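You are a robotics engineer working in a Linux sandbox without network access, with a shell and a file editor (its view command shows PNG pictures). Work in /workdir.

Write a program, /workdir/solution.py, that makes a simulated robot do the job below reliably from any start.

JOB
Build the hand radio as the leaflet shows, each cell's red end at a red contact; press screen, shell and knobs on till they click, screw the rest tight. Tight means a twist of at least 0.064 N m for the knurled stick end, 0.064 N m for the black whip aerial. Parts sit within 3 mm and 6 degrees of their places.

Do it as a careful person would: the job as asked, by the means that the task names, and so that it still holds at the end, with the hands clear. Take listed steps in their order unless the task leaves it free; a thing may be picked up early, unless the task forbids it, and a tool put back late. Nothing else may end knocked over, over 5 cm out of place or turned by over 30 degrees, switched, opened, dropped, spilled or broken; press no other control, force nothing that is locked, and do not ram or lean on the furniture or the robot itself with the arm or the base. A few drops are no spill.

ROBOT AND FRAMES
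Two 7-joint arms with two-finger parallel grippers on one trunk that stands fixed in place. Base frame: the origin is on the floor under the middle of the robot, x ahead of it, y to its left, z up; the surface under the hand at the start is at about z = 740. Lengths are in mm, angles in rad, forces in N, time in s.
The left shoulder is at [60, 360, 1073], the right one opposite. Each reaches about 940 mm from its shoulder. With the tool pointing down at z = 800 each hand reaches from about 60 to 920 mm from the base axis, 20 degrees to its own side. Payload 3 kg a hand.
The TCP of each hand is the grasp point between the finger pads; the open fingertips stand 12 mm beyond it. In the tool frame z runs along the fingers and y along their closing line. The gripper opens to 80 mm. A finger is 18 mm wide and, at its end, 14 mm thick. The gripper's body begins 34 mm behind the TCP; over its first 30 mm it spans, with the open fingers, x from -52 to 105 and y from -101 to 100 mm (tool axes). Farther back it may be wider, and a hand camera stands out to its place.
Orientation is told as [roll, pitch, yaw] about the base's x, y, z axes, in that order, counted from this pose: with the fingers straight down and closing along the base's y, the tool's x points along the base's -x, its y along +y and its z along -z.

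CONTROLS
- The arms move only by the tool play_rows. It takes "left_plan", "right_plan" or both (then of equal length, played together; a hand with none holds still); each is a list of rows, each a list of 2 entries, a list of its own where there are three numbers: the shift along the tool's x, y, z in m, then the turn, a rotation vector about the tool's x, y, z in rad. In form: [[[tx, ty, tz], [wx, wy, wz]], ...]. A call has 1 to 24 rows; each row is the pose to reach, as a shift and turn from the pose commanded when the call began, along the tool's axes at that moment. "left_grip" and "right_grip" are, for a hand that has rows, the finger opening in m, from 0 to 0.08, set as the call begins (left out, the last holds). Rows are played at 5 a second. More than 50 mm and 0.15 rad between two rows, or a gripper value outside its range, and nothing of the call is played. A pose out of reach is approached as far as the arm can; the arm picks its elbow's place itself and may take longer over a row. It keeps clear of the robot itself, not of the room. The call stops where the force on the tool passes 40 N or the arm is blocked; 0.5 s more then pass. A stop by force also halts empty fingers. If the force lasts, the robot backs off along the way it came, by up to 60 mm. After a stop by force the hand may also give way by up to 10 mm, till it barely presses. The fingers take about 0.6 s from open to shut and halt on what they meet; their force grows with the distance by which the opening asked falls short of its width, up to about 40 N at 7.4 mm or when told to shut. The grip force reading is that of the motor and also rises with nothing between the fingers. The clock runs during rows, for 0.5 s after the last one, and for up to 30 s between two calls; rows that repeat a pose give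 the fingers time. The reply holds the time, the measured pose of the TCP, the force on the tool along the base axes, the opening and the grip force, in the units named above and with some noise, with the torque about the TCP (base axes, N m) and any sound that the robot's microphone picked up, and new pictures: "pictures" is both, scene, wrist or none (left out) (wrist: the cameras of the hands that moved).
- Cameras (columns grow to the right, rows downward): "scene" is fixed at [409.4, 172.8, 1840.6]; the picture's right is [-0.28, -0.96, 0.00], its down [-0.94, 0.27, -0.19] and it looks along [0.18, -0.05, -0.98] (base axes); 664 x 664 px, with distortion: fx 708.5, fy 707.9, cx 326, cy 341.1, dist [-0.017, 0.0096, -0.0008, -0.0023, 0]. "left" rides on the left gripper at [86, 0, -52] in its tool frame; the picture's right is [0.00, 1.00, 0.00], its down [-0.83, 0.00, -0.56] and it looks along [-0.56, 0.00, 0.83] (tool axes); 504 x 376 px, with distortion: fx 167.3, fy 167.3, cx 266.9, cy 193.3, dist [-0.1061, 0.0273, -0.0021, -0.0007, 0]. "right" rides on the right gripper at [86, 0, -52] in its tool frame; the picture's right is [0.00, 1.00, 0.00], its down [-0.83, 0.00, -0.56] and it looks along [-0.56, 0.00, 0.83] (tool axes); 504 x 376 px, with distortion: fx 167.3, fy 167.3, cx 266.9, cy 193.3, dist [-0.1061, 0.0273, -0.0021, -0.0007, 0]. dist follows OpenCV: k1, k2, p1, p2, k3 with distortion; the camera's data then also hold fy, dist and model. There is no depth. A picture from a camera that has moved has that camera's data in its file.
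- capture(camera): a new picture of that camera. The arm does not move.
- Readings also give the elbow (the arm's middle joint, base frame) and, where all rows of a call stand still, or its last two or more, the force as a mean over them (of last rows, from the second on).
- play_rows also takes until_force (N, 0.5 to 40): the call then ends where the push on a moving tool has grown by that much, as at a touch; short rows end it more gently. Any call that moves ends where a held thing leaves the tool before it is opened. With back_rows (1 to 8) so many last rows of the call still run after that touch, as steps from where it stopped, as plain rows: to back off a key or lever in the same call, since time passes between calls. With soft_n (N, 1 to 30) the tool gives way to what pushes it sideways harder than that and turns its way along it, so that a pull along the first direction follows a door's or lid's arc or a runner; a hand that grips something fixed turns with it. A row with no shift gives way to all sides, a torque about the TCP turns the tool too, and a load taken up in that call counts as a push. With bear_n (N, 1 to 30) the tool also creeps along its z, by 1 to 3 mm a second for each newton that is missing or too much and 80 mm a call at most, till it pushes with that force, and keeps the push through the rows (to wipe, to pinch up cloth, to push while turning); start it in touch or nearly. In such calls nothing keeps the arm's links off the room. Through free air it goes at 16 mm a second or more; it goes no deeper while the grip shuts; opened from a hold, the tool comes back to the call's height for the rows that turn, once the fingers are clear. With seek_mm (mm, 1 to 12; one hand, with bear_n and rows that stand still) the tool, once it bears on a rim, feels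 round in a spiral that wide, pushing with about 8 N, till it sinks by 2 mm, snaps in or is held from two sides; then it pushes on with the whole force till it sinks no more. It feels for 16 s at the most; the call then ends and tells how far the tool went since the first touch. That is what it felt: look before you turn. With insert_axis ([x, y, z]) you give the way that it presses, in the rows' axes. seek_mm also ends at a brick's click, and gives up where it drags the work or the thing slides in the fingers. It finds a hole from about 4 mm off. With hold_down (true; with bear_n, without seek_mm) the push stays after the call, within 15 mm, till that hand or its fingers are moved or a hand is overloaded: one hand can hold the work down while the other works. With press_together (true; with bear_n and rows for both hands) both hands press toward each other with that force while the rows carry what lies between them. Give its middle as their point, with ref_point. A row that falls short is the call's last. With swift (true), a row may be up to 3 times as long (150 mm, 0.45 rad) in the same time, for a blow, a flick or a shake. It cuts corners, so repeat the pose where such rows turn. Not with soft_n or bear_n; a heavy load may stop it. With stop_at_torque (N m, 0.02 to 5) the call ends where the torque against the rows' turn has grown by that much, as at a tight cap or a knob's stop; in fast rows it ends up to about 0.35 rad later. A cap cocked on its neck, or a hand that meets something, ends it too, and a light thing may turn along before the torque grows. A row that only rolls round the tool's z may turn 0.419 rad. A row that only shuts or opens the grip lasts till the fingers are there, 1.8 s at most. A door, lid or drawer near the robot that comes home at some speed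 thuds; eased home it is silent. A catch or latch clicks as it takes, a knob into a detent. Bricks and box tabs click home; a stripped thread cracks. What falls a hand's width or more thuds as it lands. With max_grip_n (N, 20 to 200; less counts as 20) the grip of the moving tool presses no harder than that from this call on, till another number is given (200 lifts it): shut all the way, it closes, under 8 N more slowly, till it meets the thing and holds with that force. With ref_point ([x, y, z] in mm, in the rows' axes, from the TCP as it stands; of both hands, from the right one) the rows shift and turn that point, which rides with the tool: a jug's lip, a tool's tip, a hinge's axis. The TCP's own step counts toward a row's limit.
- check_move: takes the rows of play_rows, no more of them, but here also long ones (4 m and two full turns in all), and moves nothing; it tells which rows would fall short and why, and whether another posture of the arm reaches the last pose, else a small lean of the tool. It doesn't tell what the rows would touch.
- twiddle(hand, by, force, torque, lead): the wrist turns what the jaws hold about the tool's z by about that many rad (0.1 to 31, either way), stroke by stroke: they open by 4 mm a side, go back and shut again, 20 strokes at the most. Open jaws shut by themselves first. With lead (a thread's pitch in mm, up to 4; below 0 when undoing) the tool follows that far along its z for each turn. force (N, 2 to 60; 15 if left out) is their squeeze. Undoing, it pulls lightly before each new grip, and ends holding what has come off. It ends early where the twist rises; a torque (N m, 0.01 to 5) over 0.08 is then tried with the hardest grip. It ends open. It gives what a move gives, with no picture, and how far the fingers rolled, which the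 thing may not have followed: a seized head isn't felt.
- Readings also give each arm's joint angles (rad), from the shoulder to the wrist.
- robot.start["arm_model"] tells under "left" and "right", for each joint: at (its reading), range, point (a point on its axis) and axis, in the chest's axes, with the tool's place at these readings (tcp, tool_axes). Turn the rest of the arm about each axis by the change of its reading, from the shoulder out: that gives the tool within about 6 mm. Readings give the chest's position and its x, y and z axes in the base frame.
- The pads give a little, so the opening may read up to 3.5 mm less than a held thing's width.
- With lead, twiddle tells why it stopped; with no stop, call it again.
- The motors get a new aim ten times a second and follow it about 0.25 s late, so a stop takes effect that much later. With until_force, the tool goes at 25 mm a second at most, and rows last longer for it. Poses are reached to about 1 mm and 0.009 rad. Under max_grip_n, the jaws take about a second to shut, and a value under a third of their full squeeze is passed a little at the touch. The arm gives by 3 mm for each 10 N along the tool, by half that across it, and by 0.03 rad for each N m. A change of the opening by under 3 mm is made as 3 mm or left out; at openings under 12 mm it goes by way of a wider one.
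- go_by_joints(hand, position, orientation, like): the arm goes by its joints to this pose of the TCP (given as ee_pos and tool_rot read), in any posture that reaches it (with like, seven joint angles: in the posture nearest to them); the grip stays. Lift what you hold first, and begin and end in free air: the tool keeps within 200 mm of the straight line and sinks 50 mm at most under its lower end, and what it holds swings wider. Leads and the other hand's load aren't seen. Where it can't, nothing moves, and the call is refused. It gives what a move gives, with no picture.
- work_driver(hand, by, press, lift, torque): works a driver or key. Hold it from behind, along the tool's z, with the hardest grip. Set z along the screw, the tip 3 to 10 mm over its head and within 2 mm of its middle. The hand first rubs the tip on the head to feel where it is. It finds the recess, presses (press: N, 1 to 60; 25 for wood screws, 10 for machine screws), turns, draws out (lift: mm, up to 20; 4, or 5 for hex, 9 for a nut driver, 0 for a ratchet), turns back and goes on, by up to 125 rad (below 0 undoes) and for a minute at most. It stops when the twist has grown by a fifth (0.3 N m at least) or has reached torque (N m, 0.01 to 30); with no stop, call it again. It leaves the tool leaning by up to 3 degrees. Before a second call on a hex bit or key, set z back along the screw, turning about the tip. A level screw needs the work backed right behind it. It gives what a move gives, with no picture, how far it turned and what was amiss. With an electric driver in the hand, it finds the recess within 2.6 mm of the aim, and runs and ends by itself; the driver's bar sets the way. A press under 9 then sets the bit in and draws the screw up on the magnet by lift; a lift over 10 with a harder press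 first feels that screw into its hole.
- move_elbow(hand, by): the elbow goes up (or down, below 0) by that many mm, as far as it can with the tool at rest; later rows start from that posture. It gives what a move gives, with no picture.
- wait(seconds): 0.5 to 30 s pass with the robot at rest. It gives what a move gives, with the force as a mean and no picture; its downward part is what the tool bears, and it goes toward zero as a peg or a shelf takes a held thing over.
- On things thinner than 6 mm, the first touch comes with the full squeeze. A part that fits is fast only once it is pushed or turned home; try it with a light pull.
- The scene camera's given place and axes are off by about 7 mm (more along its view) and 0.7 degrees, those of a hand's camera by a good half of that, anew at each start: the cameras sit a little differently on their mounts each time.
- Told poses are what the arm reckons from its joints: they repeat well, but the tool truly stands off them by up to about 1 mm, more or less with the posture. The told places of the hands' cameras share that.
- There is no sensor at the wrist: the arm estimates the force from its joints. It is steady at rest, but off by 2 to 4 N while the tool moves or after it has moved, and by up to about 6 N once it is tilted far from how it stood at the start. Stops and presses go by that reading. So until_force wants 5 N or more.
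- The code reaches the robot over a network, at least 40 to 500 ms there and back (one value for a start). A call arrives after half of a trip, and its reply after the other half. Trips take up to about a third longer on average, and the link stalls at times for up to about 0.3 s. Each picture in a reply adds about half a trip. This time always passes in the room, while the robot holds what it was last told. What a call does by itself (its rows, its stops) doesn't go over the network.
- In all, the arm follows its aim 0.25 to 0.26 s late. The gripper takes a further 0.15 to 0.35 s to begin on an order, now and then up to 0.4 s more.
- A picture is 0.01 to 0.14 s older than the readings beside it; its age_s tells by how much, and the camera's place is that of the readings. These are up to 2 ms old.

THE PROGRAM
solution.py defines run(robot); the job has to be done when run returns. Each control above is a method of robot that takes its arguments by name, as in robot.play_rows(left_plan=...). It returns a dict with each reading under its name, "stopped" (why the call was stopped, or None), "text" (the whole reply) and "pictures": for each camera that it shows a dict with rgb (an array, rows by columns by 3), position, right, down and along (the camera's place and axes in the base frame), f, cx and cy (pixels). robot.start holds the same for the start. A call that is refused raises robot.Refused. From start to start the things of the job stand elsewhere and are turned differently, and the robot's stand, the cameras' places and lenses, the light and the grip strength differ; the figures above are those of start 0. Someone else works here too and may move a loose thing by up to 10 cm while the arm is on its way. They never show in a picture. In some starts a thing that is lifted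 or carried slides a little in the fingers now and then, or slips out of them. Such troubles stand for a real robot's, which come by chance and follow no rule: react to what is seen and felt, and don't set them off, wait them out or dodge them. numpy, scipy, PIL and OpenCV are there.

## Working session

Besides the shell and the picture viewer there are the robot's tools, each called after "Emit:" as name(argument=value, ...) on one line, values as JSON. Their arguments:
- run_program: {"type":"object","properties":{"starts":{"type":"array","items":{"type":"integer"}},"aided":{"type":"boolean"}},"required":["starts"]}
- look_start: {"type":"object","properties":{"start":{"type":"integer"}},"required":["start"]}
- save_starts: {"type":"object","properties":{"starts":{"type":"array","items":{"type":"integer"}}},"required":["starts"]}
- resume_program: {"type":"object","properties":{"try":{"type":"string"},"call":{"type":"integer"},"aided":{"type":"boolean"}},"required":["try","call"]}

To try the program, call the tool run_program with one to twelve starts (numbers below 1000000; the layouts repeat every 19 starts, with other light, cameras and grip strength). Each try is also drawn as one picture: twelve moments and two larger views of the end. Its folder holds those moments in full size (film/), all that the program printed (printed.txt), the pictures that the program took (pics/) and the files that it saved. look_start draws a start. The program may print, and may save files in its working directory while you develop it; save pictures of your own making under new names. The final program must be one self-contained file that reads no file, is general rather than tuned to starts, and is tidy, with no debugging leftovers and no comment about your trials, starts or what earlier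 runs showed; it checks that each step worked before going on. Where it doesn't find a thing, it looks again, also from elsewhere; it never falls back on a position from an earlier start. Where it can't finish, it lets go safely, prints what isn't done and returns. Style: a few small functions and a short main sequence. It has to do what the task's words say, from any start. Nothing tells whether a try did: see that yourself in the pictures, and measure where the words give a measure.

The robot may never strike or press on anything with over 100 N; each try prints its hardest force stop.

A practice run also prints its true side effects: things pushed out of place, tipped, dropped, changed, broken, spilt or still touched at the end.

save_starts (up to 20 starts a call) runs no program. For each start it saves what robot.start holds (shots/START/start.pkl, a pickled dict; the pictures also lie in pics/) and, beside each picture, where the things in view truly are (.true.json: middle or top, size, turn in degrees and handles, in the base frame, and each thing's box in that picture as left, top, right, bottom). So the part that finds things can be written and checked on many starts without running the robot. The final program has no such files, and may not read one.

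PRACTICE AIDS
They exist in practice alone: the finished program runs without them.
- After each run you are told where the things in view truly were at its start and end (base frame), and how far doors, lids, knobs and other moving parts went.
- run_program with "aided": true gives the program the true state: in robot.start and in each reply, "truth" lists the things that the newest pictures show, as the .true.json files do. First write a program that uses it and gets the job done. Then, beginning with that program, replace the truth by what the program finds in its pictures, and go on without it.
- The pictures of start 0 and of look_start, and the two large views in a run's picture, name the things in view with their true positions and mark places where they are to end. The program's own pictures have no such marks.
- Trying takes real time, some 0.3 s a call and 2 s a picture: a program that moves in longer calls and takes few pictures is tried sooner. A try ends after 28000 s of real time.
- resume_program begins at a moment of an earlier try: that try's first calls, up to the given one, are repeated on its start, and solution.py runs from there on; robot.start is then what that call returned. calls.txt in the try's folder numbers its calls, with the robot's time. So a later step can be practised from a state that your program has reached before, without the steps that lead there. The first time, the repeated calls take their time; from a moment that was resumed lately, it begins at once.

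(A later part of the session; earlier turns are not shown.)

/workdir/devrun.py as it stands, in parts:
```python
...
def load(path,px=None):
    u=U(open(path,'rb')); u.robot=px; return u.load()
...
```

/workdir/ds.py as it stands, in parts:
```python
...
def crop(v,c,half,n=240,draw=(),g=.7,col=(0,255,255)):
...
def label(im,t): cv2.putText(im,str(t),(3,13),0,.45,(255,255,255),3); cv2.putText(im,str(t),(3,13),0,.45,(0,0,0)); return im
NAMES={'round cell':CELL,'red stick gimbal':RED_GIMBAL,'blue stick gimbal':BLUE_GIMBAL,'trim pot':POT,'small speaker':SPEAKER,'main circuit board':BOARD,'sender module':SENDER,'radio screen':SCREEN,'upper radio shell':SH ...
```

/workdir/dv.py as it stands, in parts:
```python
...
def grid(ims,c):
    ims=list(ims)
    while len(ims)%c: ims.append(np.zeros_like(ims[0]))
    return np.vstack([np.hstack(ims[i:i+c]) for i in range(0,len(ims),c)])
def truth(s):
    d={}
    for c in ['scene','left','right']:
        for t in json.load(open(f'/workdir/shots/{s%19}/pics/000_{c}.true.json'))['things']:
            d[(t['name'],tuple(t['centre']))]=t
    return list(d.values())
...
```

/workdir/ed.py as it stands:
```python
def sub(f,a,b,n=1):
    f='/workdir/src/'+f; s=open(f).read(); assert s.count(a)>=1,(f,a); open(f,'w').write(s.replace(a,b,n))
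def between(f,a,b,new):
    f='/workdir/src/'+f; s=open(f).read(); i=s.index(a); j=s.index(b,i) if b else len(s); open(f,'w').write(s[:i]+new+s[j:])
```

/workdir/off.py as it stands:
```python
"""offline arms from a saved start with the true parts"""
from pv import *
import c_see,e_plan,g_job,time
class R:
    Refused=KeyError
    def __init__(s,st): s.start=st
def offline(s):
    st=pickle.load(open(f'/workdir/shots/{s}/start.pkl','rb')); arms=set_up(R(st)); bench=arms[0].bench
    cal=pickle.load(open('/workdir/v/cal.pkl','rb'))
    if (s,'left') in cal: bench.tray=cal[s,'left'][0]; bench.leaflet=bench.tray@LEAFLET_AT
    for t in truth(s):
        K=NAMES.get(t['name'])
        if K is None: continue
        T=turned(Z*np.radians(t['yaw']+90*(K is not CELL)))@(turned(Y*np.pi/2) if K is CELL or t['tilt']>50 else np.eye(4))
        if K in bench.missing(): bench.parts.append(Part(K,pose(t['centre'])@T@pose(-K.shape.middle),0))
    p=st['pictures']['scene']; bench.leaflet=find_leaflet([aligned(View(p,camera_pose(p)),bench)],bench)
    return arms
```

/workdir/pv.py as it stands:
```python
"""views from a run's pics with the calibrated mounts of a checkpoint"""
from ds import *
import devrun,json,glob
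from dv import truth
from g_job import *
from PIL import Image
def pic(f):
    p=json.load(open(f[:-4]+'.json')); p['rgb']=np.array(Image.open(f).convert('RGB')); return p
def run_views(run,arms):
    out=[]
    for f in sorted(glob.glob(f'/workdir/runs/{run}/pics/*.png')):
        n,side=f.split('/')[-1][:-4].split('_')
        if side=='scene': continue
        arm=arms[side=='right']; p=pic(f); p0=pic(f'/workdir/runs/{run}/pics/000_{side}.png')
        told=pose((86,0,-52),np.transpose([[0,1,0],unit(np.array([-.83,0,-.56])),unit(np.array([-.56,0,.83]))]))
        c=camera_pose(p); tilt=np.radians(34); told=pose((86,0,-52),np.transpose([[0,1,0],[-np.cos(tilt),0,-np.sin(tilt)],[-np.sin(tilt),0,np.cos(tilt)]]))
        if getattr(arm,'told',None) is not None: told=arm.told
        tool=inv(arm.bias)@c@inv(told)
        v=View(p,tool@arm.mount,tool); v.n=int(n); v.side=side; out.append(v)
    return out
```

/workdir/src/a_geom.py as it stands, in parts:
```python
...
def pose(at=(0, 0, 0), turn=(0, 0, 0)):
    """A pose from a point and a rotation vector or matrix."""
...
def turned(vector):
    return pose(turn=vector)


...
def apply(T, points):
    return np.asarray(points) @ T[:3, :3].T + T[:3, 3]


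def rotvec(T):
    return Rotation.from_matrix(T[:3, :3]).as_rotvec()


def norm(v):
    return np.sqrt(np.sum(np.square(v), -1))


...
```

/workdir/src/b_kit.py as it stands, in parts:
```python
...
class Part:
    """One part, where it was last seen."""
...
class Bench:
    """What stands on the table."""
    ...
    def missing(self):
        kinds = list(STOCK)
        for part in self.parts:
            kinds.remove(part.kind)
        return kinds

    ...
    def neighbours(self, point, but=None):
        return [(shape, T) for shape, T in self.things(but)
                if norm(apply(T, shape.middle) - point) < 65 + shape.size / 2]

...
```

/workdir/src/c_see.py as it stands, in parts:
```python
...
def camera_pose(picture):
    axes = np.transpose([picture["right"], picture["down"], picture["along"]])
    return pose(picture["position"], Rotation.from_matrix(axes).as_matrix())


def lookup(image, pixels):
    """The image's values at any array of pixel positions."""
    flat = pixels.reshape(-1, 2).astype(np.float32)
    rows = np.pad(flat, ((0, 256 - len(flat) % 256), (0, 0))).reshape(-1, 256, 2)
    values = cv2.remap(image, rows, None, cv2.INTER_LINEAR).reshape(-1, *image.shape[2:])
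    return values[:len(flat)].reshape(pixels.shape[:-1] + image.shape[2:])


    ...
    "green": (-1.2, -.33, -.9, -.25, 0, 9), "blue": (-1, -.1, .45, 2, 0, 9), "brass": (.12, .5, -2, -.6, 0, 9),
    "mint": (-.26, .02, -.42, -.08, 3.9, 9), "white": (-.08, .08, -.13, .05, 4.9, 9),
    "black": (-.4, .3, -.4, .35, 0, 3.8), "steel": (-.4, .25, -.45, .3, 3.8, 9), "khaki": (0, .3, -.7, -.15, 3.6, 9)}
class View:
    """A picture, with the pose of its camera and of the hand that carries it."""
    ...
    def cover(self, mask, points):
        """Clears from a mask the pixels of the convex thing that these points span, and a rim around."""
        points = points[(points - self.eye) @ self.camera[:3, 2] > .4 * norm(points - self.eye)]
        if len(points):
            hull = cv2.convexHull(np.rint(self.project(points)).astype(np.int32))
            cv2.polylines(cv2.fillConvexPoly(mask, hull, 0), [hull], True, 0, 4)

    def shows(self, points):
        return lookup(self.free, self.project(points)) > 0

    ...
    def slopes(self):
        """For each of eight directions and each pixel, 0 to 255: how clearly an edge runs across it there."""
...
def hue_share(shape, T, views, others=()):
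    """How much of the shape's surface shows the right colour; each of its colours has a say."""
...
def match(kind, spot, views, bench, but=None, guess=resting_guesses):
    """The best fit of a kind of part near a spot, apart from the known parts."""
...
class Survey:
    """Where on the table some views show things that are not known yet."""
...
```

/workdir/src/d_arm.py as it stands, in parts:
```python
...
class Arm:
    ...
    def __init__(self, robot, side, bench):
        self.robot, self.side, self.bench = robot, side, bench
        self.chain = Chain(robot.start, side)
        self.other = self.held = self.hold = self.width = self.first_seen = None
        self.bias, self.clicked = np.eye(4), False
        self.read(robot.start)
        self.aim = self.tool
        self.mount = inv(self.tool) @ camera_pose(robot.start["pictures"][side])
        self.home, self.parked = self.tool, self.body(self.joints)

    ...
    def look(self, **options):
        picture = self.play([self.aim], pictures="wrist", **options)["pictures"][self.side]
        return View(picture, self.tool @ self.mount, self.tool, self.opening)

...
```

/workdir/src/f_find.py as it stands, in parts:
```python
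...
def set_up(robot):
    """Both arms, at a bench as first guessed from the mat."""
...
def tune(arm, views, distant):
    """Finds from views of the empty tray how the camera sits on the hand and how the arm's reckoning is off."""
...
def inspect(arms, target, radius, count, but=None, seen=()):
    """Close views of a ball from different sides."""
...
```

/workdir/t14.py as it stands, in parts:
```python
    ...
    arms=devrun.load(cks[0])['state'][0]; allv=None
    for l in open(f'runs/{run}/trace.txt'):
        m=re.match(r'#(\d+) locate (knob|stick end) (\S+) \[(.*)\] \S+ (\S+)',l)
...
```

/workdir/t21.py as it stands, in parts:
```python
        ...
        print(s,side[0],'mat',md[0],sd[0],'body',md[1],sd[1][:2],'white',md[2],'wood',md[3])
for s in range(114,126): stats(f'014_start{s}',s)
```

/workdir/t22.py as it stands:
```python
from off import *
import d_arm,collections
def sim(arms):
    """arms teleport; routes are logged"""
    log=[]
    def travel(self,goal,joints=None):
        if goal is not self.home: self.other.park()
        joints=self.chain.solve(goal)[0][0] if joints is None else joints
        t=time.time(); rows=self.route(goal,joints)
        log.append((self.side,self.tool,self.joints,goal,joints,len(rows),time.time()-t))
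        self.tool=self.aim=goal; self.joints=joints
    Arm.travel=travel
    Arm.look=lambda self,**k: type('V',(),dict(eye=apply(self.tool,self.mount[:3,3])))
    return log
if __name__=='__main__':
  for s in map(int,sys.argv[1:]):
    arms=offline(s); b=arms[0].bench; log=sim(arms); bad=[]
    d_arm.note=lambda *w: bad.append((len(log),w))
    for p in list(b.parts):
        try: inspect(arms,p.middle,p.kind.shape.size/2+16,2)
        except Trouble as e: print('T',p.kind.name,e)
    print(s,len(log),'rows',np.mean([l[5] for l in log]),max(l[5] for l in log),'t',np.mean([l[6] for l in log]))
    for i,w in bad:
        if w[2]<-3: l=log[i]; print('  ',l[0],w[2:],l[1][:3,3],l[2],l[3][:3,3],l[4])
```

```bash
cd /workdir && cat > t23.py <<'E'
from t22 import *
for s in map(int,sys.argv[1:]):
    arms=offline(s); b=arms[0].bench; log=sim(arms); bad=[]
    d_arm.note=lambda *w: bad.append((len(log),w))
    b.parts=[p for p in b.parts if p.kind is not SENDER]
    rng=np.random.default_rng(s)
    for k in range(25):
        spot=np.r_[rng.uniform(320,560),rng.uniform(-450,450),750]
        try: inspect(arms,spot,36,2)
        except Trouble as e: print('T',spot,e)
    print(s,len(log),'rows',np.mean([l[5] for l in log]),max(l[5] for l in log),'t',np.mean([l[6] for l in log]))
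    for i,w in bad:
        if w[2]<-3: l=log[i]; print('  ',l[0],w[2:],l[1][:3,3],l[2],l[3][:3,3],l[4])
    print(arms[0].chain.low,arms[0].chain.high)
E
OMP_NUM_THREADS=1 python t23.py 5 & OMP_NUM_THREADS=1 python t23.py 9; wait; grep -B1 -A1 -E "^  (76|77|125|126) " runs/014_start119/trace.txt | grep -v "^  " ; sed -n '75,78p;124,127p' runs/014_start119/calls.txt | cut -c1-300
```

```text
9 64 rows 13.375 23 t 0.12146424129605293
[-2.86 -1.73 -2.86  0.1  -2.86 -0.58 -3.65] [2.86 1.73 2.86 3.04 2.86 3.12 2.08]
5 61 rows 14.540983606557377 40 t 0.15019847135074804
   left (np.float64(-10.355398484955053), 17) [382.92  -5.38 810.93] [ 0.71  0.48  0.03  2.11  0.41  1.01 -2.71] [413.28 -37.53 810.93] [-0.09  0.65  0.9   2.44  0.58 -0.1  -1.54]
[-2.86 -1.73 -2.86  0.1  -2.86 -0.58 -3.65] [2.86 1.73 2.86 3.04 2.86 3.12 2.08]
#75 posture right [-1.16  0.44  0.89  0.09 -2.09 -0.32  1.52]
#76 identify sender [467.15 -53.48 749.15] [('sender', 0.15), ('pot', 0.53), ('stick end', 0.18)]
#76 route 240 -11.7 44
--
#124 posture left [-1.59  0.89  1.1   0.   -2.54 -0.05  1.77]
#125 identify stick end [326.94  94.32 749.15] [('sender', 0.08), ('stick end', 0.17)]
#125 route 240 -72.1 10
#126 posture left [-1.53  0.84  1.07  0.05 -2.29  0.22  1.62]
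75 187.4 s play_rows
76 188.2 s play_rows
77 195.8 s play_rows
78 201.6 s play_rows
124 346.3 s play_rows
125 347.2 s play_rows
126 350.8 s play_rows
127 355.0 s play_rows
```

```bash
cd /workdir && cat > t24.py <<'E'
import sys,re,numpy as np
from dv import truth
N={'round cell':'cell','red stick gimbal':'red gimbal','blue stick gimbal':'blue gimbal','trim pot':'pot','small speaker':'speaker','main circuit board':'board','sender module':'sender','radio screen':'screen','upper radio shell':'upper shell','orange trim knob':'knob','knurled stick end':'stick end','black whip aerial':'aerial'}
run=sys.argv[1]
for s in map(int,sys.argv[2:]):
    tr=[(N[t['name']],np.array(t['centre'][:2])) for t in truth(s) if t['name'] in N]; out=[]
    for l in open(f'runs/{run}_start{s}/trace.txt'):
        m=re.match(r'#(\d+) identify (.*?) \[(.*?)\] (\[.*\])',l)
        if not m: continue
        spot=np.array(m[3].split(),float)[:2]; sc=eval(m[4]); k,v=max(sc,key=lambda x:x[1])
        near=min(tr,key=lambda t:np.linalg.norm(t[1]-spot)); d=np.linalg.norm(near[1]-spot)
        if v>.24 and (near[0]!=k or d>30) or k=='stick end' and v>.24: out.append(f"{k} {v} (true {near[0]} {d:.0f})")
    print(s,len(tr),out)
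E
python t24.py 014 $(seq 114 125)
```

```text
114 16 ['stick end 0.43 (true stick end 4)', 'stick end 0.45 (true stick end 3)']
115 16 ['stick end 0.44 (true stick end 2)', 'stick end 0.46 (true stick end 2)']
116 16 ['stick end 0.39 (true stick end 2)', 'stick end 0.34 (true stick end 4)']
117 16 ['stick end 0.27 (true sender 25)', 'stick end 0.41 (true stick end 11)', 'stick end 0.26 (true red gimbal 33)', 'stick end 0.26 (true aerial 114)', 'stick end 0.25 (true sender 25)', 'stick end 0.46 (true stick end 100)']
118 16 ['stick end 0.43 (true stick end 2)', 'stick end 0.33 (true stick end 3)']
119 16 ['stick end 0.48 (true stick end 3)', 'stick end 0.27 (true cell 26)']
120 16 ['stick end 0.48 (true stick end 2)', 'stick end 0.34 (true stick end 3)']
121 16 ['sender 0.25 (true blue gimbal 30)', 'stick end 0.4 (true stick end 2)', 'stick end 0.44 (true stick end 5)']
122 16 ['stick end 0.25 (true upper shell 102)', 'stick end 0.4 (true stick end 2)', 'stick end 0.32 (true stick end 1)']
123 16 ['stick end 0.35 (true stick end 2)', 'stick end 0.36 (true stick end 3)']
124 16 ['stick end 0.3 (true sender 20)', 'stick end 0.42 (true stick end 3)', 'pot 0.25 (true stick end 2)']
125 16 ['stick end 0.45 (true stick end 2)', 'stick end 0.34 (true stick end 6)']
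```

```bash
cd /workdir && python - <<'E'
from ed import *
sub('c_see.py','''def lookup(image''','''def white_balance(rgb):
    """The gains that give the mat in a picture its usual blue; None if too little of it shows."""
    mat = rgb[(rgb[..., 2] > 1.4 * rgb[..., 0] + 5) & (rgb[..., 1] > 45)]
    if len(mat) > 5000:
        return np.divide((.68, 1, 1.38), np.median(mat / mat[:, 1:2], 0))


def lookup(image''')
sub('c_see.py','"white": (-.08, .08, -.13, .05, 4.9, 9)','"white": (-.09, .09, -.11, .07, 4.9, 9)')
sub('d_arm.py','self.other = self.held = self.hold = self.width = self.first_seen = None','self.other = self.gains = self.held = self.hold = self.width = self.first_seen = None')
sub('d_arm.py','''        return View(picture, self.tool @ self.mount, self.tool, self.opening)''','''        self.gains = white_balance(picture["rgb"]) if self.gains is None else self.gains
        picture = dict(picture, rgb=picture["rgb"] * (1 if self.gains is None else self.gains))
        return View(picture, self.tool @ self.mount, self.tool, self.opening)''')
E
cat > rp.py <<'E'
"""replay: calibrated views of a run from its pictures"""
from pv import *
import re,f_find
class R:
    Refused=KeyError
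    def __init__(s,st): s.start=st
def replay(run):
    s=int(run.split('start')[1]); D=f'/workdir/runs/{run}/pics/'
    st=pickle.load(open(f'/workdir/shots/{s%19}/start.pkl','rb')); arms=set_up(R(st)); bench=arms[0].bench
    views=[]
    for arm in arms:
        told=arm.mount.copy(); V=[]
        for f in sorted(glob.glob(D+f'*_{arm.side}.png'),key=lambda f:int(f.split('/')[-1].split('_')[0]))[1:]:
            p=pic(f)
            if arm.gains is None: arm.gains=white_balance(p['rgb'])
            p['rgb']=p['rgb']*arm.gains
            if not V:
                c0=camera_pose(pic(D+f'000_{arm.side}.png')); 
            v=View(p,camera_pose(p),camera_pose(p)@inv(TOLD)); v.n=int(f.split('/')[-1].split('_')[0]); v.side=arm.side; V.append(v)
        arm.mount=TOLD; arm.V=V; views+=V
    return arms,views
tilt=np.radians(34); TOLD=pose((86,0,-52),np.transpose([[0,1,0],[-np.cos(tilt),0,-np.sin(tilt)],[-np.sin(tilt),0,np.cos(tilt)]]))
if __name__=='__main__':
    for s in (0,1,5):
        st=pickle.load(open(f'/workdir/shots/{s}/start.pkl','rb')); arms=set_up(R(st))
        for a in arms: print(s,a.side,(inv(TOLD)@a.mount)[:3,3],rotvec(inv(TOLD)@a.mount)*1000)
E
OMP_NUM_THREADS=1 python rp.py; ls runs/014_start124/pics | tr '\n' ' '; grep -E "pictures|tune|ident" runs/014_start124/trace.txt | cut -c1-150 | head -70
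```

```text
0 left [ 1.14 -1.27  2.07] [-2.21 -0.01  0.22]
0 right [ 1.1  -0.58  0.33] [-3.13  0.19 -0.98]
1 left [ 0.63 -1.68  0.88] [-4.41  0.01  0.63]
1 right [ 0.5  -1.28  0.1 ] [-2.41  0.25  1.51]
5 left [ 0.9  -1.88  1.35] [-4.33  1.4   1.05]
5 right [ 0.63 -1.44 -0.01] [-2.33  0.15  0.71]
000_left.json 000_left.png 000_right.json 000_right.png 000_scene.json 000_scene.png 005_left.json 005_left.png 008_left.json 008_left.png 011_left.json 011_left.png 014_left.json 014_left.png 016_left.json 016_left.png 019_left.json 019_left.png 021_left.json 021_left.png 024_left.json 024_left.png 026_left.json 026_left.png 029_left.json 029_left.png 031_left.json 031_left.png 037_right.json 037_right.png 039_right.json 039_right.png 042_right.json 042_right.png 045_right.json 045_right.png 047_right.json 047_right.png 050_right.json 050_right.png 052_right.json 052_right.png 055_right.json 055_right.png 057_right.json 057_right.png 060_right.json 060_right.png 062_right.json 062_right.png 068_left.json 068_left.png 070_left.json 070_left.png 073_left.json 073_left.png 076_left.json 076_left.png 081_right.json 081_right.png 084_right.json 084_right.png 089_left.json 089_left.png 092_left.json 092_left.png 097_right.json 097_right.png 100_right.json 100_right.png 102_right.json 102_right.png 105_right.json 105_right.png 110_left.json 110_left.png 112_left.json 112_left.png 114_left.json 114_left.png 117_left.json 117_left.png 119_left.json 119_left.png 121_left.json 121_left.png 124_left.json 124_left.png 126_left.json 126_left.png 131_right.json 131_right.png 133_right.json 133_right.png 138_left.json 138_left.png 140_left.json 140_left.png 144_left.json 144_left.png 146_left.json 146_left.png 148_left.json 148_left.png 150_left.json 150_left.png 156_right.json 156_right.png 158_right.json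 158_right.png 160_right.json 160_right.png 162_right.json 162_right.png 167_left.json 167_left.png 169_left.json 169_left.png 171_left.json 171_left.png 173_left.json 173_left.png 175_left.json 175_left.png 178_left.json 178_left.png 180_left.json 180_left.png 184_right.json 184_right.png 186_right.json 186_right.png 188_right.json 188_right.png 191_right.json 191_right.png 193_right.json 193_right.png 195_right.json 195_right.png 197_right.json 197_right.png 202_left.json 202_left.png 204_left.json 204_left.png 207_scene.json 207_scene.png   4 t11 play_ l 1x[0. 0. 0.] {'pictures': 'wrist'} -> [636.3 -23.2 875.2] F[ 0.6  1.1 -0.1] w80.0  []
  6 t16 play_ l 1x[0. 0. 0.] {'pictures': 'wrist'} -> [621.6  22.9 874.4] F[0.6 1.3 0.5] w80.0  []
  8 t19 play_ l 1x[0. 0. 0.] {'pictures': 'wrist'} -> [676.8 -10.9 875.1] F[-0.9  0.9 -0.6] w80.0  []
  10 t24 play_ l 1x[0. 0. 0.] {'pictures': 'wrist'} -> [666.8  30.9 875.3] F[-1.5 -0.3 -0.6] w80.0  []
  12 t27 play_ l 1x[0. 0. 0.] {'pictures': 'wrist'} -> [400.1 144.7 879. ] F[ 0.8 -1.3  0.5] w80.0  []
  14 t30 play_ l 1x[0. 0. 0.] {'pictures': 'wrist'} -> [419.5 354.3 879.3] F[-0.9  1.  -0.5] w80.0  []
  16 t33 play_ l 1x[0. 0. 0.] {'pictures': 'wrist'} -> [589.4 405.  878.3] F[ 0.  -0.4 -0.7] w80.0  []
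  18 t36 play_ l 1x[0. 0. 0.] {'pictures': 'wrist'} -> [719.6 384.7 878.8] F[-0.6  0.7  0.6] w80.0  []
  20 t38 play_ l 1x[0. 0. 0.] {'pictures': 'wrist'} -> [779.6 275.  878.7] F[ 0.5  2.1 -1. ] w80.0  []
  22 t41 play_ l 1x[0. 0. 0.] {'pictures': 'wrist'} -> [569.7 194.5 879.3] F[-0.9  0.7  0.4] w80.0  []
  24 t44 play_ l 1x[0. 0. 0.] {'pictures': 'wrist'} -> [709.2 114.8 878.9] F[-1.9  0.9 -0.3] w80.0  []
#24 tune left [649.96   0.31 749.4 ] 0.000902 [ 0.73  4.02 -6.65] 0.815
  28 t58 play_ r 1x[0. 0. 0.] {'pictures': 'wrist'} -> [635.3  26.9 874.6] F[ 1.   0.5 -1.2] w80.0  []
  30 t62 play_ r 1x[0. 0. 0.] {'pictures': 'wrist'} -> [675.8  16.8 874.3] F[ 0.4  0.9 -0.4] w80.0  []
  32 t65 play_ r 1x[0. 0. 0.] {'pictures': 'wrist'} -> [620.8 -17.1 873.4] F[0.2 1.4 1.8] w80.0  []
  34 t70 play_ r 1x[0. 0. 0.] {'pictures': 'wrist'} -> [668.2 -24.5 873.9] F[-0.6  1.1 -1.4] w80.0  []
  36 t74 play_ r 1x[0. 0. 0.] {'pictures': 'wrist'} -> [ 400.1 -139.7  879. ] F[-0.4  0.9 -0.8] w80.0  []
  38 t77 play_ r 1x[0. 0. 0.] {'pictures': 'wrist'} -> [ 420.3 -349.7  879.3] F[ 1.7  0.2 -2.3] w80.0  []
  40 t80 play_ r 1x[0. 0. 0.] {'pictures': 'wrist'} -> [ 590.2 -399.2  879. ] F[ 1.   1.1 -1.5] w80.0  []
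  42 t83 play_ r 1x[0. 0. 0.] {'pictures': 'wrist'} -> [ 720.8 -379.3  879.5] F[0.4 0.7 0.2] w80.0  []
  44 t85 play_ r 1x[0. 0. 0.] {'pictures': 'wrist'} -> [ 780.1 -269.6  879.7] F[ 1.7  1.  -3.2] w80.0  []
  46 t88 play_ r 1x[0. 0. 0.] {'pictures': 'wrist'} -> [ 570.6 -189.9  879.7] F[ 0.1 -0.1  0.2] w80.0  []
  48 t91 play_ r 1x[0. 0. 0.] {'pictures': 'wrist'} -> [ 709.9 -109.4  879. ] F[ 0.   2.1 -1. ] w80.0  []
#48 tune right [650.12   0.37 749.64] 8.64e-06 [-0.49 -1.85  7.31] 0.875
#48 identify upper shell [ 663.18 -242.67  758.4 ] [('upper shell', 0.71)]
#48 identify red gimbal [606.61 389.27 758.4 ] [('red gimbal', 0.46)]
#48 identify blue gimbal [730.63 369.39 758.4 ] [('blue gimbal', 0.53)]
#48 identify board [618.82 161.29 758.4 ] [('board', 0.53)]
#48 identify cell [586.68 309.26 758.4 ] [('cell', 0.37)]
#48 identify cell [542.68 313.22 758.4 ] [('cell', 0.41)]
#48 identify knob [ 467.11 -158.85  749.4 ] [('knob', 0.59)]
#48 identify knob [ 487.3  -370.83  749.4 ] [('knob', 0.6)]
  52 t112 play_ l 1x[0. 0. 0.] {'pictures': 'wrist'} -> [831.7 245.3 852.3] F[-2.2  0.5  0.3] w80.0  []
  54 t115 play_ l 1x[0. 0. 0.] {'pictures': 'wrist'} -> [885.6 357.4 889.5] F[-1.   1.4 -0.1] w80.0  []
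#54 identify aerial [826.74 245.47 749.4 ] [('aerial', 0.08), ('screen', 0.44), ('speaker', 0.18), ('sender', 0.15), ('pot', 0.21), ('stick end', 0.19
  56 t121 play_ l 1x[0. 0. 0.] {'pictures': 'wrist'} -> [790.8 370.6 861.2] F[-1.1  0.8  0. ] w80.0  []
  58 t128 play_ l 1x[0. 0. 0.] {'pictures': 'wrist'} -> [787.  378.5 861.1] F[-1.7 -0.6  1.1] w80.0  []
#58 identify aerial [786.62 373.44 758.4 ] [('aerial', 0.1), ('speaker', 0.18), ('sender', 0.15), ('pot', 0.22), ('stick end', 0.3)]
  62 t143 play_ r 1x[0. 0. 0.] {'pictures': 'wrist'} -> [ 791.  -161.5  869.6] F[ 1.5  0.  -0.7] w80.0  []
  64 t148 play_ r 1x[0. 0. 0.] {'pictures': 'wrist'} -> [ 790.  -209.4  863.9] F[1.3 0.6 0.6] w80.0  []
#64 identify aerial [ 759.11 -162.59  758.4 ] [('aerial', 0.6), ('speaker', 0.21), ('sender', 0.12), ('pot', 0.1), ('stick end', 0.25)]
  68 t162 play_ l 1x[0. 0. 0.] {'pictures': 'wrist'} -> [796.5 141.4 825.9] F[-0.9  0.5  0.4] w80.0  []
  70 t169 play_ l 1x[0. 0. 0.] {'pictures': 'wrist'} -> [721.8  98.4 825.8] F[ 0.1  2.9 -1.2] w80.0  []
#70 identify speaker [746.83 141.4  758.4 ] [('speaker', 0.49), ('sender', 0.07), ('pot', 0.08), ('stick end', 0.16)]
  74 t183 play_ r 1x[0. 0. 0.] {'pictures': 'wrist'} -> [ 585.  -125.8  825.4] F[ 0.5  0.6 -0.1] w80.0  []
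  76 t188 play_ r 1x[0. 0. 0.] {'pictures': 'wrist'} -> [ 575.  -118.   836.4] F[2.5 0.5 1.2] w80.0  []
#76 identify sender [ 539.08 -126.79  758.4 ] [('sender', 0.1), ('pot', 0.15), ('stick end', 0.42)]
  78 t196 play_ r 1x[0. 0. 0.] {'pictures': 'wrist'} -> [478.1 -18.4 831. ] F[-0.1 -0.1  1.4] w80.0  []
  80 t201 play_ r 1x[0. 0. 0.] {'pictures': 'wrist'} -> [484.1  23.8 822.5] F[3.1 2.3 2.4] w80.0  []
#80 identify sender [478.98 -22.84 749.4 ] [('sender', 0.13), ('pot', 0.25)]
  84 t214 play_ l 1x[0. 0. 0.] {'pictures': 'wrist'} -> [549.8 237.1 843.6] F[-1.8  1.4 -0.3] w80.0  []
  86 t218 play_ l 1x[0. 0. 0.] {'pictures': 'wrist'} -> [464.1 237.4 820.8] F[-1.2 -1.2  1.3] w80.0  []
#86 identify sender [478.75 237.16 749.4 ] [('sender', 0.15), ('pot', 0.61)]
  88 t223 play_ l 1x[0. 0. 0.] {'pictures': 'wrist'} -> [850.4 381.5 815.1] F[-0.6  0.4 -0.4] w80.0  []
  90 t228 play_ l 1x[0. 0. 0.] {'pictures': 'wrist'} -> [818.3 396.1 820.5] F[ 0.1 -1.2  2.9] w80.0  []
#90 identify sender [818.62 381.47 749.4 ] [('sender', 0.19), ('pot', 0.19)]
  92 t232 play_ l 1x[0. 0. 0.] {'pictures': 'wrist'} -> [802.5 411.6 820.4] F[-1.4  1.2  2.4] w80.0  []
  94 t237 play_ l 1x[0. 0. 0.] {'pictures': 'wrist'} -> [834.2 396.9 814.9] F[-1.8 -0.6 -0.4] w80.0  []
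#94 identify sender [802.6  397.45 749.4 ] [('sender', 0.26), ('pot', 0.22)]
  96 t244 play_ l 1x[0. 0. 0.] {'pictures': 'wrist'} -> [562.  357.1 823.5] F[-0.4  1.7  0.3] w80.0  []
  98 t249 play_ l 1x[0. 0. 0.] {'pictures': 'wrist'} -> [530.6 342.4 829.3] F[-0.9  1.4 -0.9] w80.0  []
#98 identify sender [530.64 357.21 758.4 ] [('sender', 0.12), ('pot', 0.7)]
  102 t264 play_ r 1x[0. 0. 0.] {'pictures': 'wrist'} -> [ 648.4 -345.8  822.3] F[0.9 1.2 0.2] w80.0  []
  104 t267 play_ r 1x[0. 0. 0.] {'pictures': 'wrist'} -> [ 686.8 -307.7  820.7] F[ 1.5  0.2 -0.6] w80.0  []
#104 identify sender [ 623.27 -346.71  758.4 ] [('sender', 0.22)]
  108 t280 play_ l 1x[0. 0. 0.] {'pictures': 'wrist'} -> [862.4 401.8 814.7] F[-0.6 -0.2 -0.1] w80.0  []
  110 t285 play_ l 1x[0. 0. 0.] {'pictures': 'wrist'} -> [830.1 416.6 820.5] F[-1.9 -0.2  1.8] w80.0  []
#110 identify sender [830.6  401.48 749.4 ] [('sender', 0.08)]
  113 t296 play_ l 1x[0. 0. 0.] {'pictures': 'wrist'} -> [630.8 -37.1 836.5] F[-0.2  1.1 -0.2] w80.0  []
  115 t301 play_ l 1x[0. 0. 0.] {'pictures': 'wrist'} -> [667.2  -9.7 826.5] F[-0.2  1.6 -1.2] w80.0  []
```

```bash
cd /workdir && cat > rp.py <<'E'
"""replay: calibrated views of a run from its pictures; view.n is the trace's call number"""
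from pv import *
import re,f_find,os
class R:
    Refused=KeyError
    def __init__(s,st): s.start=st
tilt=np.radians(34); TOLD=pose((86.8,-1.3,-51),np.transpose([[0,1,0],[-np.cos(tilt),0,-np.sin(tilt)],[-np.sin(tilt),0,np.cos(tilt)]]))
def run_pictures(run):
    D=f'/workdir/runs/{run}/'
    fs=sorted((f for f in glob.glob(D+'pics/*.png') if not f.split('/')[-1].startswith('000') and 'scene' not in f),key=lambda f:int(f.split('/')[-1].split('_')[0]))
    ns=[int(l.split()[0]) for l in open(D+'trace.txt') if "'pictures': 'wrist'" in l and not l.startswith('#')]
    return list(zip(ns,fs))
def replay(run,upto=10**9):
    s=int(run.split('start')[1])
    st=pickle.load(open(f'/workdir/shots/{s%19}/start.pkl','rb')); arms=set_up(R(st)); bench=arms[0].bench
    views=[]
    for n,f in run_pictures(run):
        if n>upto: break
        arm=arms['right' in f.split('/')[-1]]; p=pic(f)
        if arm.gains is None: arm.gains=white_balance(p['rgb'])
        p['rgb']=p['rgb']*arm.gains
        v=View(p,camera_pose(p),camera_pose(p)@inv(TOLD)); v.n=n; v.side=arm.side; views.append(v)
    for arm in arms:
        V=[v for v in views if v.side==arm.side]; arm.mount=TOLD; tune(arm,V[:4],V[4:11])
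        for v in V[11:]: v.tool=inv(arm.bias)@v.tool; v.camera=v.tool@arm.mount
    return arms,views
E
cat > t25.py <<'E'
from rp import *
N={k.name:k for k in STOCK}
def clutter(part,views,bench):
    out=[]
    for view in views:
        free=view.free.copy()
        for shape,T in bench.neighbours(part.middle,part):
            for pts in [np.r_[s.low,s.high] for s in shape.solids] if shape is HOLDERS else [shape.dots]: view.cover(free,apply(T,pts))
        own=np.ones_like(free); view.cover(own,apply(part.T,part.kind.shape.dots))
        d=cv2.distanceTransform(own,cv2.DIST_L2,3); ring=(d>1.5)&(d<7)&(free>0)
        out.append(np.sum(view.slopes().max(0)[ring])/255/(ring.sum()+20))
    return out
for s in map(int,sys.argv[1:]):
    run=f'014_start{s}'; arms,views=replay(run); b=arms[0].bench; cases=[]
    tr=[(NAMES[t['name']],np.array(t['centre'])) for t in truth(s) if t['name'] in NAMES]; last=0
    for l in open(f'runs/{run}/trace.txt'):
        m=re.match(r'#(\d+) identify (.*?) \[(.*?)\] (\[.*\])',l)
        if not m: continue
        n=int(m[1]); spot=np.array(m[3].split(),float); sc=eval(m[4])
        if N[m[2]] in DULL and n>last and max(v for k,v in sc)>0: cases.append((n,spot,[v for v in views if v.n<=n][-2:]))
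        last=n
    pickle.dump([(n,spot,[(v.picture,v.camera,v.tool) for v in V]) for n,spot,V in cases]+[b.tray],open(f'v/cases{s}.pkl','wb'))
    print(s,len(cases),[a.gains for a in arms])
E
OMP_NUM_THREADS=1 python t25.py 114 116 117 118 119 120 & OMP_NUM_THREADS=1 python t25.py 115 121 122 123 124 125; wait
```

```text
114 11 [array([1.08, 1.  , 0.98]), array([1.08, 1.  , 0.98])]
116 8 [array([1.05, 1.  , 0.99]), array([1.04, 1.  , 1.02])]
117 19 [array([0.95, 1.  , 1.07]), array([0.98, 1.  , 1.03])]
118 8 [array([1.01, 1.  , 0.96]), array([1.02, 1.  , 0.97])]
119 13 [array([1.02, 1.  , 1.02]), array([0.99, 1.  , 1.03])]
120 10 [array([1.04, 1.  , 0.95]), array([1.02, 1.  , 0.97])]
115 8 [array([0.99, 1.  , 1.03]), array([1.01, 1.  , 1.02])]
121 9 [array([0.96, 1.  , 1.  ]), array([1.03, 1.  , 0.99])]
122 11 [array([1.02, 1.  , 0.98]), array([1.13, 1.  , 0.94])]
123 13 [array([1.02, 1.  , 1.01]), array([1.03, 1.  , 1.03])]
124 13 [array([0.91, 1.  , 1.07]), array([0.96, 1.  , 1.08])]
125 8 [array([1.  , 1.  , 1.06]), array([0.99, 1.  , 1.06])]
```

```bash
cd /workdir && cat > t26.py <<'E'
from rp import *
def clutter(part,views,bench):
    out=[]
    for view in views:
        free=view.free.copy()
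        for shape,T in bench.neighbours(part.middle,part):
            for pts in [np.r_[s.low,s.high] for s in shape.solids] if shape is HOLDERS else [shape.dots]: view.cover(free,apply(T,pts))
        own=np.ones_like(free); view.cover(own,apply(part.T,part.kind.shape.dots))
        d=cv2.distanceTransform(own,cv2.DIST_L2,3); ring=(d>1.5)&(d<7)&(free>0)
        out.append(np.sum(view.slopes().max(0)[ring])/255/(ring.sum()+20))
    return out
def bench_for(s,tray):
    b=Bench(tray)
    for t in truth(s):
        K=NAMES.get(t['name'])
        if K is None or K in DULL: continue
        T=turned(Z*np.radians(t['yaw']+90*(K is not CELL)))@(turned(Y*np.pi/2) if K is CELL or t['tilt']>50 else np.eye(4))
        if K in b.missing(): b.parts.append(Part(K,pose(t['centre'])@T@pose(-K.shape.middle),0))
    return b
if __name__=='__main__':
  for s in map(int,sys.argv[1:]):
    *cases,tray=pickle.load(open(f'v/cases{s}.pkl','rb')); b=bench_for(s,tray)
    tr=[(NAMES[t['name']],np.array(t['centre'])) for t in truth(s) if t['name'] in NAMES]
    for n,spot,V in cases:
        V=[View(*v) for v in V]; P=[match(k,spot,V,b) for k in dict.fromkeys(DULL)]
        K,c=min(tr,key=lambda t:norm((t[1]-spot)[:2])); o=[]
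        for p in P:
            ok=p.kind is K and norm((p.middle-c)[:2])<6
            if ok or p.score>.22: o.append(f"{'*' if ok else ''}{p.kind.name[:5]} {p.score:.2f} c{np.mean(clutter(p,V,b)):.2f}")
        print(s,n,K.name[:7],round(norm((c-spot)[:2])),' | '.join(o),flush=True)
E
(OMP_NUM_THREADS=1 python t26.py 114 116 117 118 119 120 > v/o1.txt & OMP_NUM_THREADS=1 python t26.py 115 121 122 123 124 125 > v/o2.txt; wait); cat v/o1.txt v/o2.txt | awk 'NF>5'
```

```text
114 54 screen 5 *scree 0.48 c0.42
114 60 aerial 10 *aeria 0.52 c0.40
114 66 speaker 7 *speak 0.46 c0.40
114 70 pot 7 *pot 0.60 c0.51
114 75 stick e 4 pot 0.25 c0.32 | *stick 0.40 c0.53
114 81 sender 11 *sende 0.57 c0.34
114 87 stick e 3 pot 0.29 c0.37 | *stick 0.42 c0.69
114 92 aerial 116 stick 0.27 c0.33
114 107 pot 12 *pot 0.63 c0.41 | stick 0.27 c0.57
116 54 screen 12 *scree 0.46 c0.52 | stick 0.27 c0.56
116 60 aerial 4 *aeria 0.61 c0.31
116 66 speaker 9 *speak 0.44 c0.39
116 71 pot 3 *pot 0.53 c0.35 | stick 0.27 c0.54
116 75 pot 3 *pot 0.54 c0.44
116 79 sender 11 *sende 0.57 c0.44 | pot 0.22 c0.50 | stick 0.31 c0.49
116 86 stick e 2 *stick 0.38 c0.61
116 90 stick e 4 *stick 0.31 c0.77
117 54 screen 6 *scree 0.46 c0.40
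117 60 aerial 8 *aeria 0.65 c0.41 | stick 0.24 c0.35
117 64 speaker 9 *speak 0.49 c0.45
117 68 pot 2 *pot 0.66 c0.36
117 74 pot 8 *pot 0.69 c0.48
117 86 sender 25 stick 0.24 c0.69
117 90 sender 17 stick 0.24 c0.39
117 100 stick e 11 *stick 0.42 c0.63
117 110 red gim 33 pot 0.31 c0.16 | stick 0.32 c0.24
117 120 aerial 114 pot 0.27 c0.29 | stick 0.24 c0.42
117 191 sender 17 *sende 0.55 c0.39
117 197 stick e 100 stick 0.47 c0.39
118 54 screen 6 *scree 0.45 c0.53 | stick 0.25 c0.52
118 60 aerial 5 *aeria 0.62 c0.32
118 66 speaker 8 *speak 0.41 c0.44
118 70 pot 2 *pot 0.67 c0.48 | stick 0.29 c0.65
118 74 pot 6 *pot 0.54 c0.59 | stick 0.29 c0.44
118 78 sender 12 *sende 0.62 c0.48 | pot 0.26 c0.51 | stick 0.24 c0.65
118 84 stick e 2 *stick 0.41 c0.38
118 88 stick e 3 *stick 0.40 c0.45
119 58 screen 1 *scree 0.37 c0.41 | speak 0.28 c0.58 | stick 0.22 c0.59
119 64 aerial 11 *aeria 0.64 c0.31 | stick 0.25 c0.46
119 70 speaker 7 *speak 0.43 c0.61
119 76 pot 1 *pot 0.59 c0.50 | stick 0.25 c0.52
119 84 pot 8 *pot 0.55 c0.56 | stick 0.26 c0.57
119 90 stick e 3 pot 0.24 c0.51 | *stick 0.46 c0.66
119 100 cell 26 stick 0.23 c0.42
120 58 screen 3 *scree 0.49 c0.50
120 64 aerial 5 *aeria 0.60 c0.39
120 68 speaker 7 *speak 0.41 c0.39
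120 75 pot 7 *pot 0.60 c0.50 | stick 0.22 c0.56
120 81 stick e 2 *stick 0.49 c0.72
120 87 sender 13 *sende 0.55 c0.47 | stick 0.26 c0.62
120 91 pot 12 *pot 0.69 c0.36 | stick 0.27 c0.41
120 106 stick e 3 *stick 0.38 c0.51
115 52 aerial 5 *aeria 0.58 c0.33 | stick 0.25 c0.46
115 58 screen 10 *scree 0.54 c0.47
115 64 speaker 10 *speak 0.37 c0.50
115 68 pot 1 *pot 0.66 c0.41 | stick 0.23 c0.58
115 75 pot 5 *pot 0.58 c0.49
115 79 stick e 2 pot 0.26 c0.39 | *stick 0.47 c0.56
115 86 sender 14 *sende 0.14 c0.44
115 93 stick e 2 *stick 0.46 c0.59
121 54 screen 7 *scree 0.58 c0.53 | stick 0.23 c0.58
121 60 aerial 5 *aeria 0.63 c0.42 | stick 0.25 c0.48
121 66 blue gi 30 sende 0.24 c0.22
121 70 speaker 9 *speak 0.41 c0.50
121 74 sender 8 *sende 0.43 c0.38 | stick 0.23 c0.56
121 80 pot 5 *pot 0.65 c0.39 | stick 0.31 c0.39
121 86 stick e 2 pot 0.25 c0.49 | *stick 0.36 c0.66
121 90 stick e 5 pot 0.30 c0.57 | *stick 0.44 c0.62
121 97 pot 6 *pot 0.65 c0.46 | stick 0.33 c0.70
122 90 screen 5 *scree 0.48 c0.40
122 96 aerial 10 *aeria 0.52 c0.42 | stick 0.22 c0.38
122 100 speaker 9 *speak 0.38 c0.40
122 106 pot 9 *pot 0.62 c0.40 | stick 0.30 c0.58
122 110 sender 8 *sende 0.60 c0.39 | pot 0.28 c0.47 | stick 0.32 c0.45
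122 124 stick e 2 *stick 0.41 c0.55
122 135 pot 13 sende 0.24 c0.41 | *pot 0.62 c0.51
122 141 stick e 1 *stick 0.39 c0.67
123 52 aerial 8 *aeria 0.62 c0.27
123 56 speaker 7 *speak 0.38 c0.33
123 60 pot 14 *pot 0.56 c0.35
123 66 screen 13 *scree 0.49 c0.38
123 72 pot 4 *pot 0.62 c0.42
123 76 sender 15 *sende 0.21 c0.47
123 82 stick e 2 *stick 0.36 c0.54
123 92 sender 12 *sende 0.56 c0.40 | stick 0.29 c0.35
123 98 knob 72 aeria 0.22 c0.15
123 117 speaker 81 stick 0.24 c0.41
123 171 stick e 3 *stick 0.28 c0.44
124 54 screen 5 *scree 0.48 c0.58
124 58 sender 20 pot 0.23 c0.61 | stick 0.25 c0.58
124 64 aerial 5 *aeria 0.61 c0.51 | stick 0.25 c0.49
124 70 speaker 8 *speak 0.52 c0.50
124 76 stick e 3 *stick 0.39 c0.54
124 80 stick e 2 pot 0.26 c0.53 | *stick 0.40 c0.62
124 86 pot 11 *pot 0.61 c0.47 | stick 0.33 c0.46
124 90 sender 14 *sende 0.49 c0.42 | stick 0.26 c0.62
124 94 sender 17 *sende 0.27 c0.48
124 98 pot 11 *pot 0.72 c0.48 | stick 0.31 c0.52
124 104 upper s 107 aeria 0.23 c0.35 | sende 0.22 c0.41
124 167 sender 10 *sende 0.49 c0.45 | pot 0.24 c0.45 | stick 0.28 c0.54
125 54 screen 8 *scree 0.42 c0.46 | stick 0.27 c0.52
125 60 aerial 5 *aeria 0.66 c0.35
125 66 speaker 5 *speak 0.38 c0.49
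125 72 pot 4 *pot 0.67 c0.49 | stick 0.27 c0.61
125 78 sender 16 *sende 0.61 c0.51 | pot 0.24 c0.59 | stick 0.28 c0.46
125 84 stick e 2 *stick 0.45 c0.57
125 88 pot 10 *pot 0.56 c0.45 | stick 0.24 c0.62
125 92 stick e 6 *stick 0.35 c0.62
```

```bash
cd /workdir && cat > t27.py <<'E'
from t26 import *
import time
for s,ns in ((117,(86,90,110,120)),(115,(86,)),(123,(76,)),(124,(58,94)),(114,(92,))):
    *cases,tray=pickle.load(open(f'v/cases{s}.pkl','rb')); b=bench_for(s,tray)
    tr=[(NAMES[t['name']],np.array(t['centre'])) for t in truth(s) if t['name'] in NAMES]
    for n,spot,V in cases:
        if n not in ns: continue
        V=[View(*v) for v in V]; t0=time.time(); P=[match(k,spot,V,b) for k in dict.fromkeys(DULL)]; t1=time.time()
        K,c=min(tr,key=lambda t:norm((t[1]-spot)[:2])); best=max(P,key=lambda p:p.score)
        sv=Survey(V,b); sv.open=sv.open&(norm(sv.points-spot)<32); s2=sv.spot(STICK,[])
        print(s,n,K.name,'off',(spot-c)[:2],'best',best.kind.name,round(best.score,2),(best.middle-c)[:2],'survey',None if s2 is None else (s2-c)[:2],round(t1-t0,1),round(time.time()-t1,1))
        for sp in (best.middle,s2):
            if sp is not None: print('     ',[(p.kind.name[:5],round(float(p.score),2)) for p in (match(k,sp,V,b) for k in (SENDER,POT,STICK))])
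E
OMP_NUM_THREADS=1 python t27.py
```

```text
117 86 sender off [ 7.34 23.63] best stick end 0.24 [ 1.74 12.89] survey [-3.17 28.18] 3.7 0.3
      [('sende', 0.6), ('pot', 0.16), ('stick', 0.3)]
      [('sende', 0.11), ('pot', 0.19), ('stick', 0.21)]
117 90 sender off [ -4.6  -16.39] best stick end 0.24 [-15.59 -18.96] survey [ 12.82 -11.82] 3.7 0.3
      [('sende', 0.12), ('pot', 0.04), ('stick', 0.24)]
      [('sende', 0.1), ('pot', 0.12), ('stick', 0.19)]
117 110 red gimbal off [-22.66  24.43] best stick end 0.32 [-30.77  18.39] survey [-25.17  21.21] 1.9 0.3
      [('sende', 0.06), ('pot', 0.23), ('stick', 0.26)]
      [('sende', 0.12), ('pot', 0.26), ('stick', 0.21)]
117 120 aerial off [ 92.32 -66.22] best pot 0.27 [ 78.37 -59.79] survey [ 80.65 -61.85] 2.2 0.3
      [('sende', 0.15), ('pot', 0.28), ('stick', 0.35)]
      [('sende', 0.18), ('pot', 0.3), ('stick', 0.35)]
115 86 sender off [11.07 -8.11] best stick end 0.22 [ 8.73 -6.43] survey [ 14.05 -30.88] 3.5 0.3
      [('sende', 0.45), ('pot', 0.2), ('stick', 0.19)]
      [('sende', 0.13), ('pot', 0.24), ('stick', 0.22)]
123 76 sender off [ 7.9  12.41] best sender 0.21 [0.16 1.15] survey [-3.24 12.28] 2.1 0.3
      [('sende', 0.45), ('pot', 0.26), ('stick', 0.26)]
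      [('sende', 0.2), ('pot', 0.21), ('stick', 0.21)]
124 58 sender off [-18.38  -7.56] best stick end 0.25 [-12.79  -9.78] survey [  2.49 -16.52] 4.8 0.3
      [('sende', 0.49), ('pot', 0.23), ('stick', 0.3)]
      [('sende', 0.48), ('pot', 0.24), ('stick', 0.3)]
124 94 sender off [-2.4  16.45] best sender 0.27 [0.54 1.91] survey [-1.48 15.49] 4.6 0.3
      [('sende', 0.53), ('pot', 0.23), ('stick', 0.21)]
      [('sende', 0.26), ('pot', 0.22), ('stick', 0.22)]
114 92 aerial off [ 91.86 -70.7 ] best stick end 0.27 [ 88.45 -72.4 ] survey [ 86.9  -61.89] 2.4 0.3
      [('sende', 0.13), ('pot', 0.14), ('stick', 0.26)]
      [('sende', 0.09), ('pot', 0.14), ('stick', 0.19)]
```

```bash
cd /workdir && cat > t28.py <<'E'
from t26 import *
ims=[]
for s,ns in ((117,(110,120,100,197)),(114,(92,75)),(123,(117,171)),(116,(90,)),(125,(92,))):
    *cases,tray=pickle.load(open(f'v/cases{s}.pkl','rb')); b=bench_for(s,tray)
    for n,spot,V in cases:
        if n not in ns: continue
        V=[View(*v) for v in V]; p=match(STICK,spot,V,b); p=max(p,match(STICK,p.middle,V,b),key=lambda p:p.score)
        h=hue_share(STICK.shape,p.T,V)
        for v in V: ims+=[label(crop(v,p.middle,35,180),f'{s}:{n} {p.score:.2f} h{h:.2f}'),crop(v,p.middle,35,180,[(STICK.shape,p.T)])]
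cv2.imwrite('v/a.png',grid(ims,8))
E
OMP_NUM_THREADS=1 python t28.py
```

```text
/workdir/dv.py:26: RuntimeWarning: invalid value encountered in power
  def gam(im,g=.7): return (255*(im/255.)**g).astype(np.uint8)
/workdir/dv.py:26: RuntimeWarning: invalid value encountered in cast
  def gam(im,g=.7): return (255*(im/255.)**g).astype(np.uint8)
```

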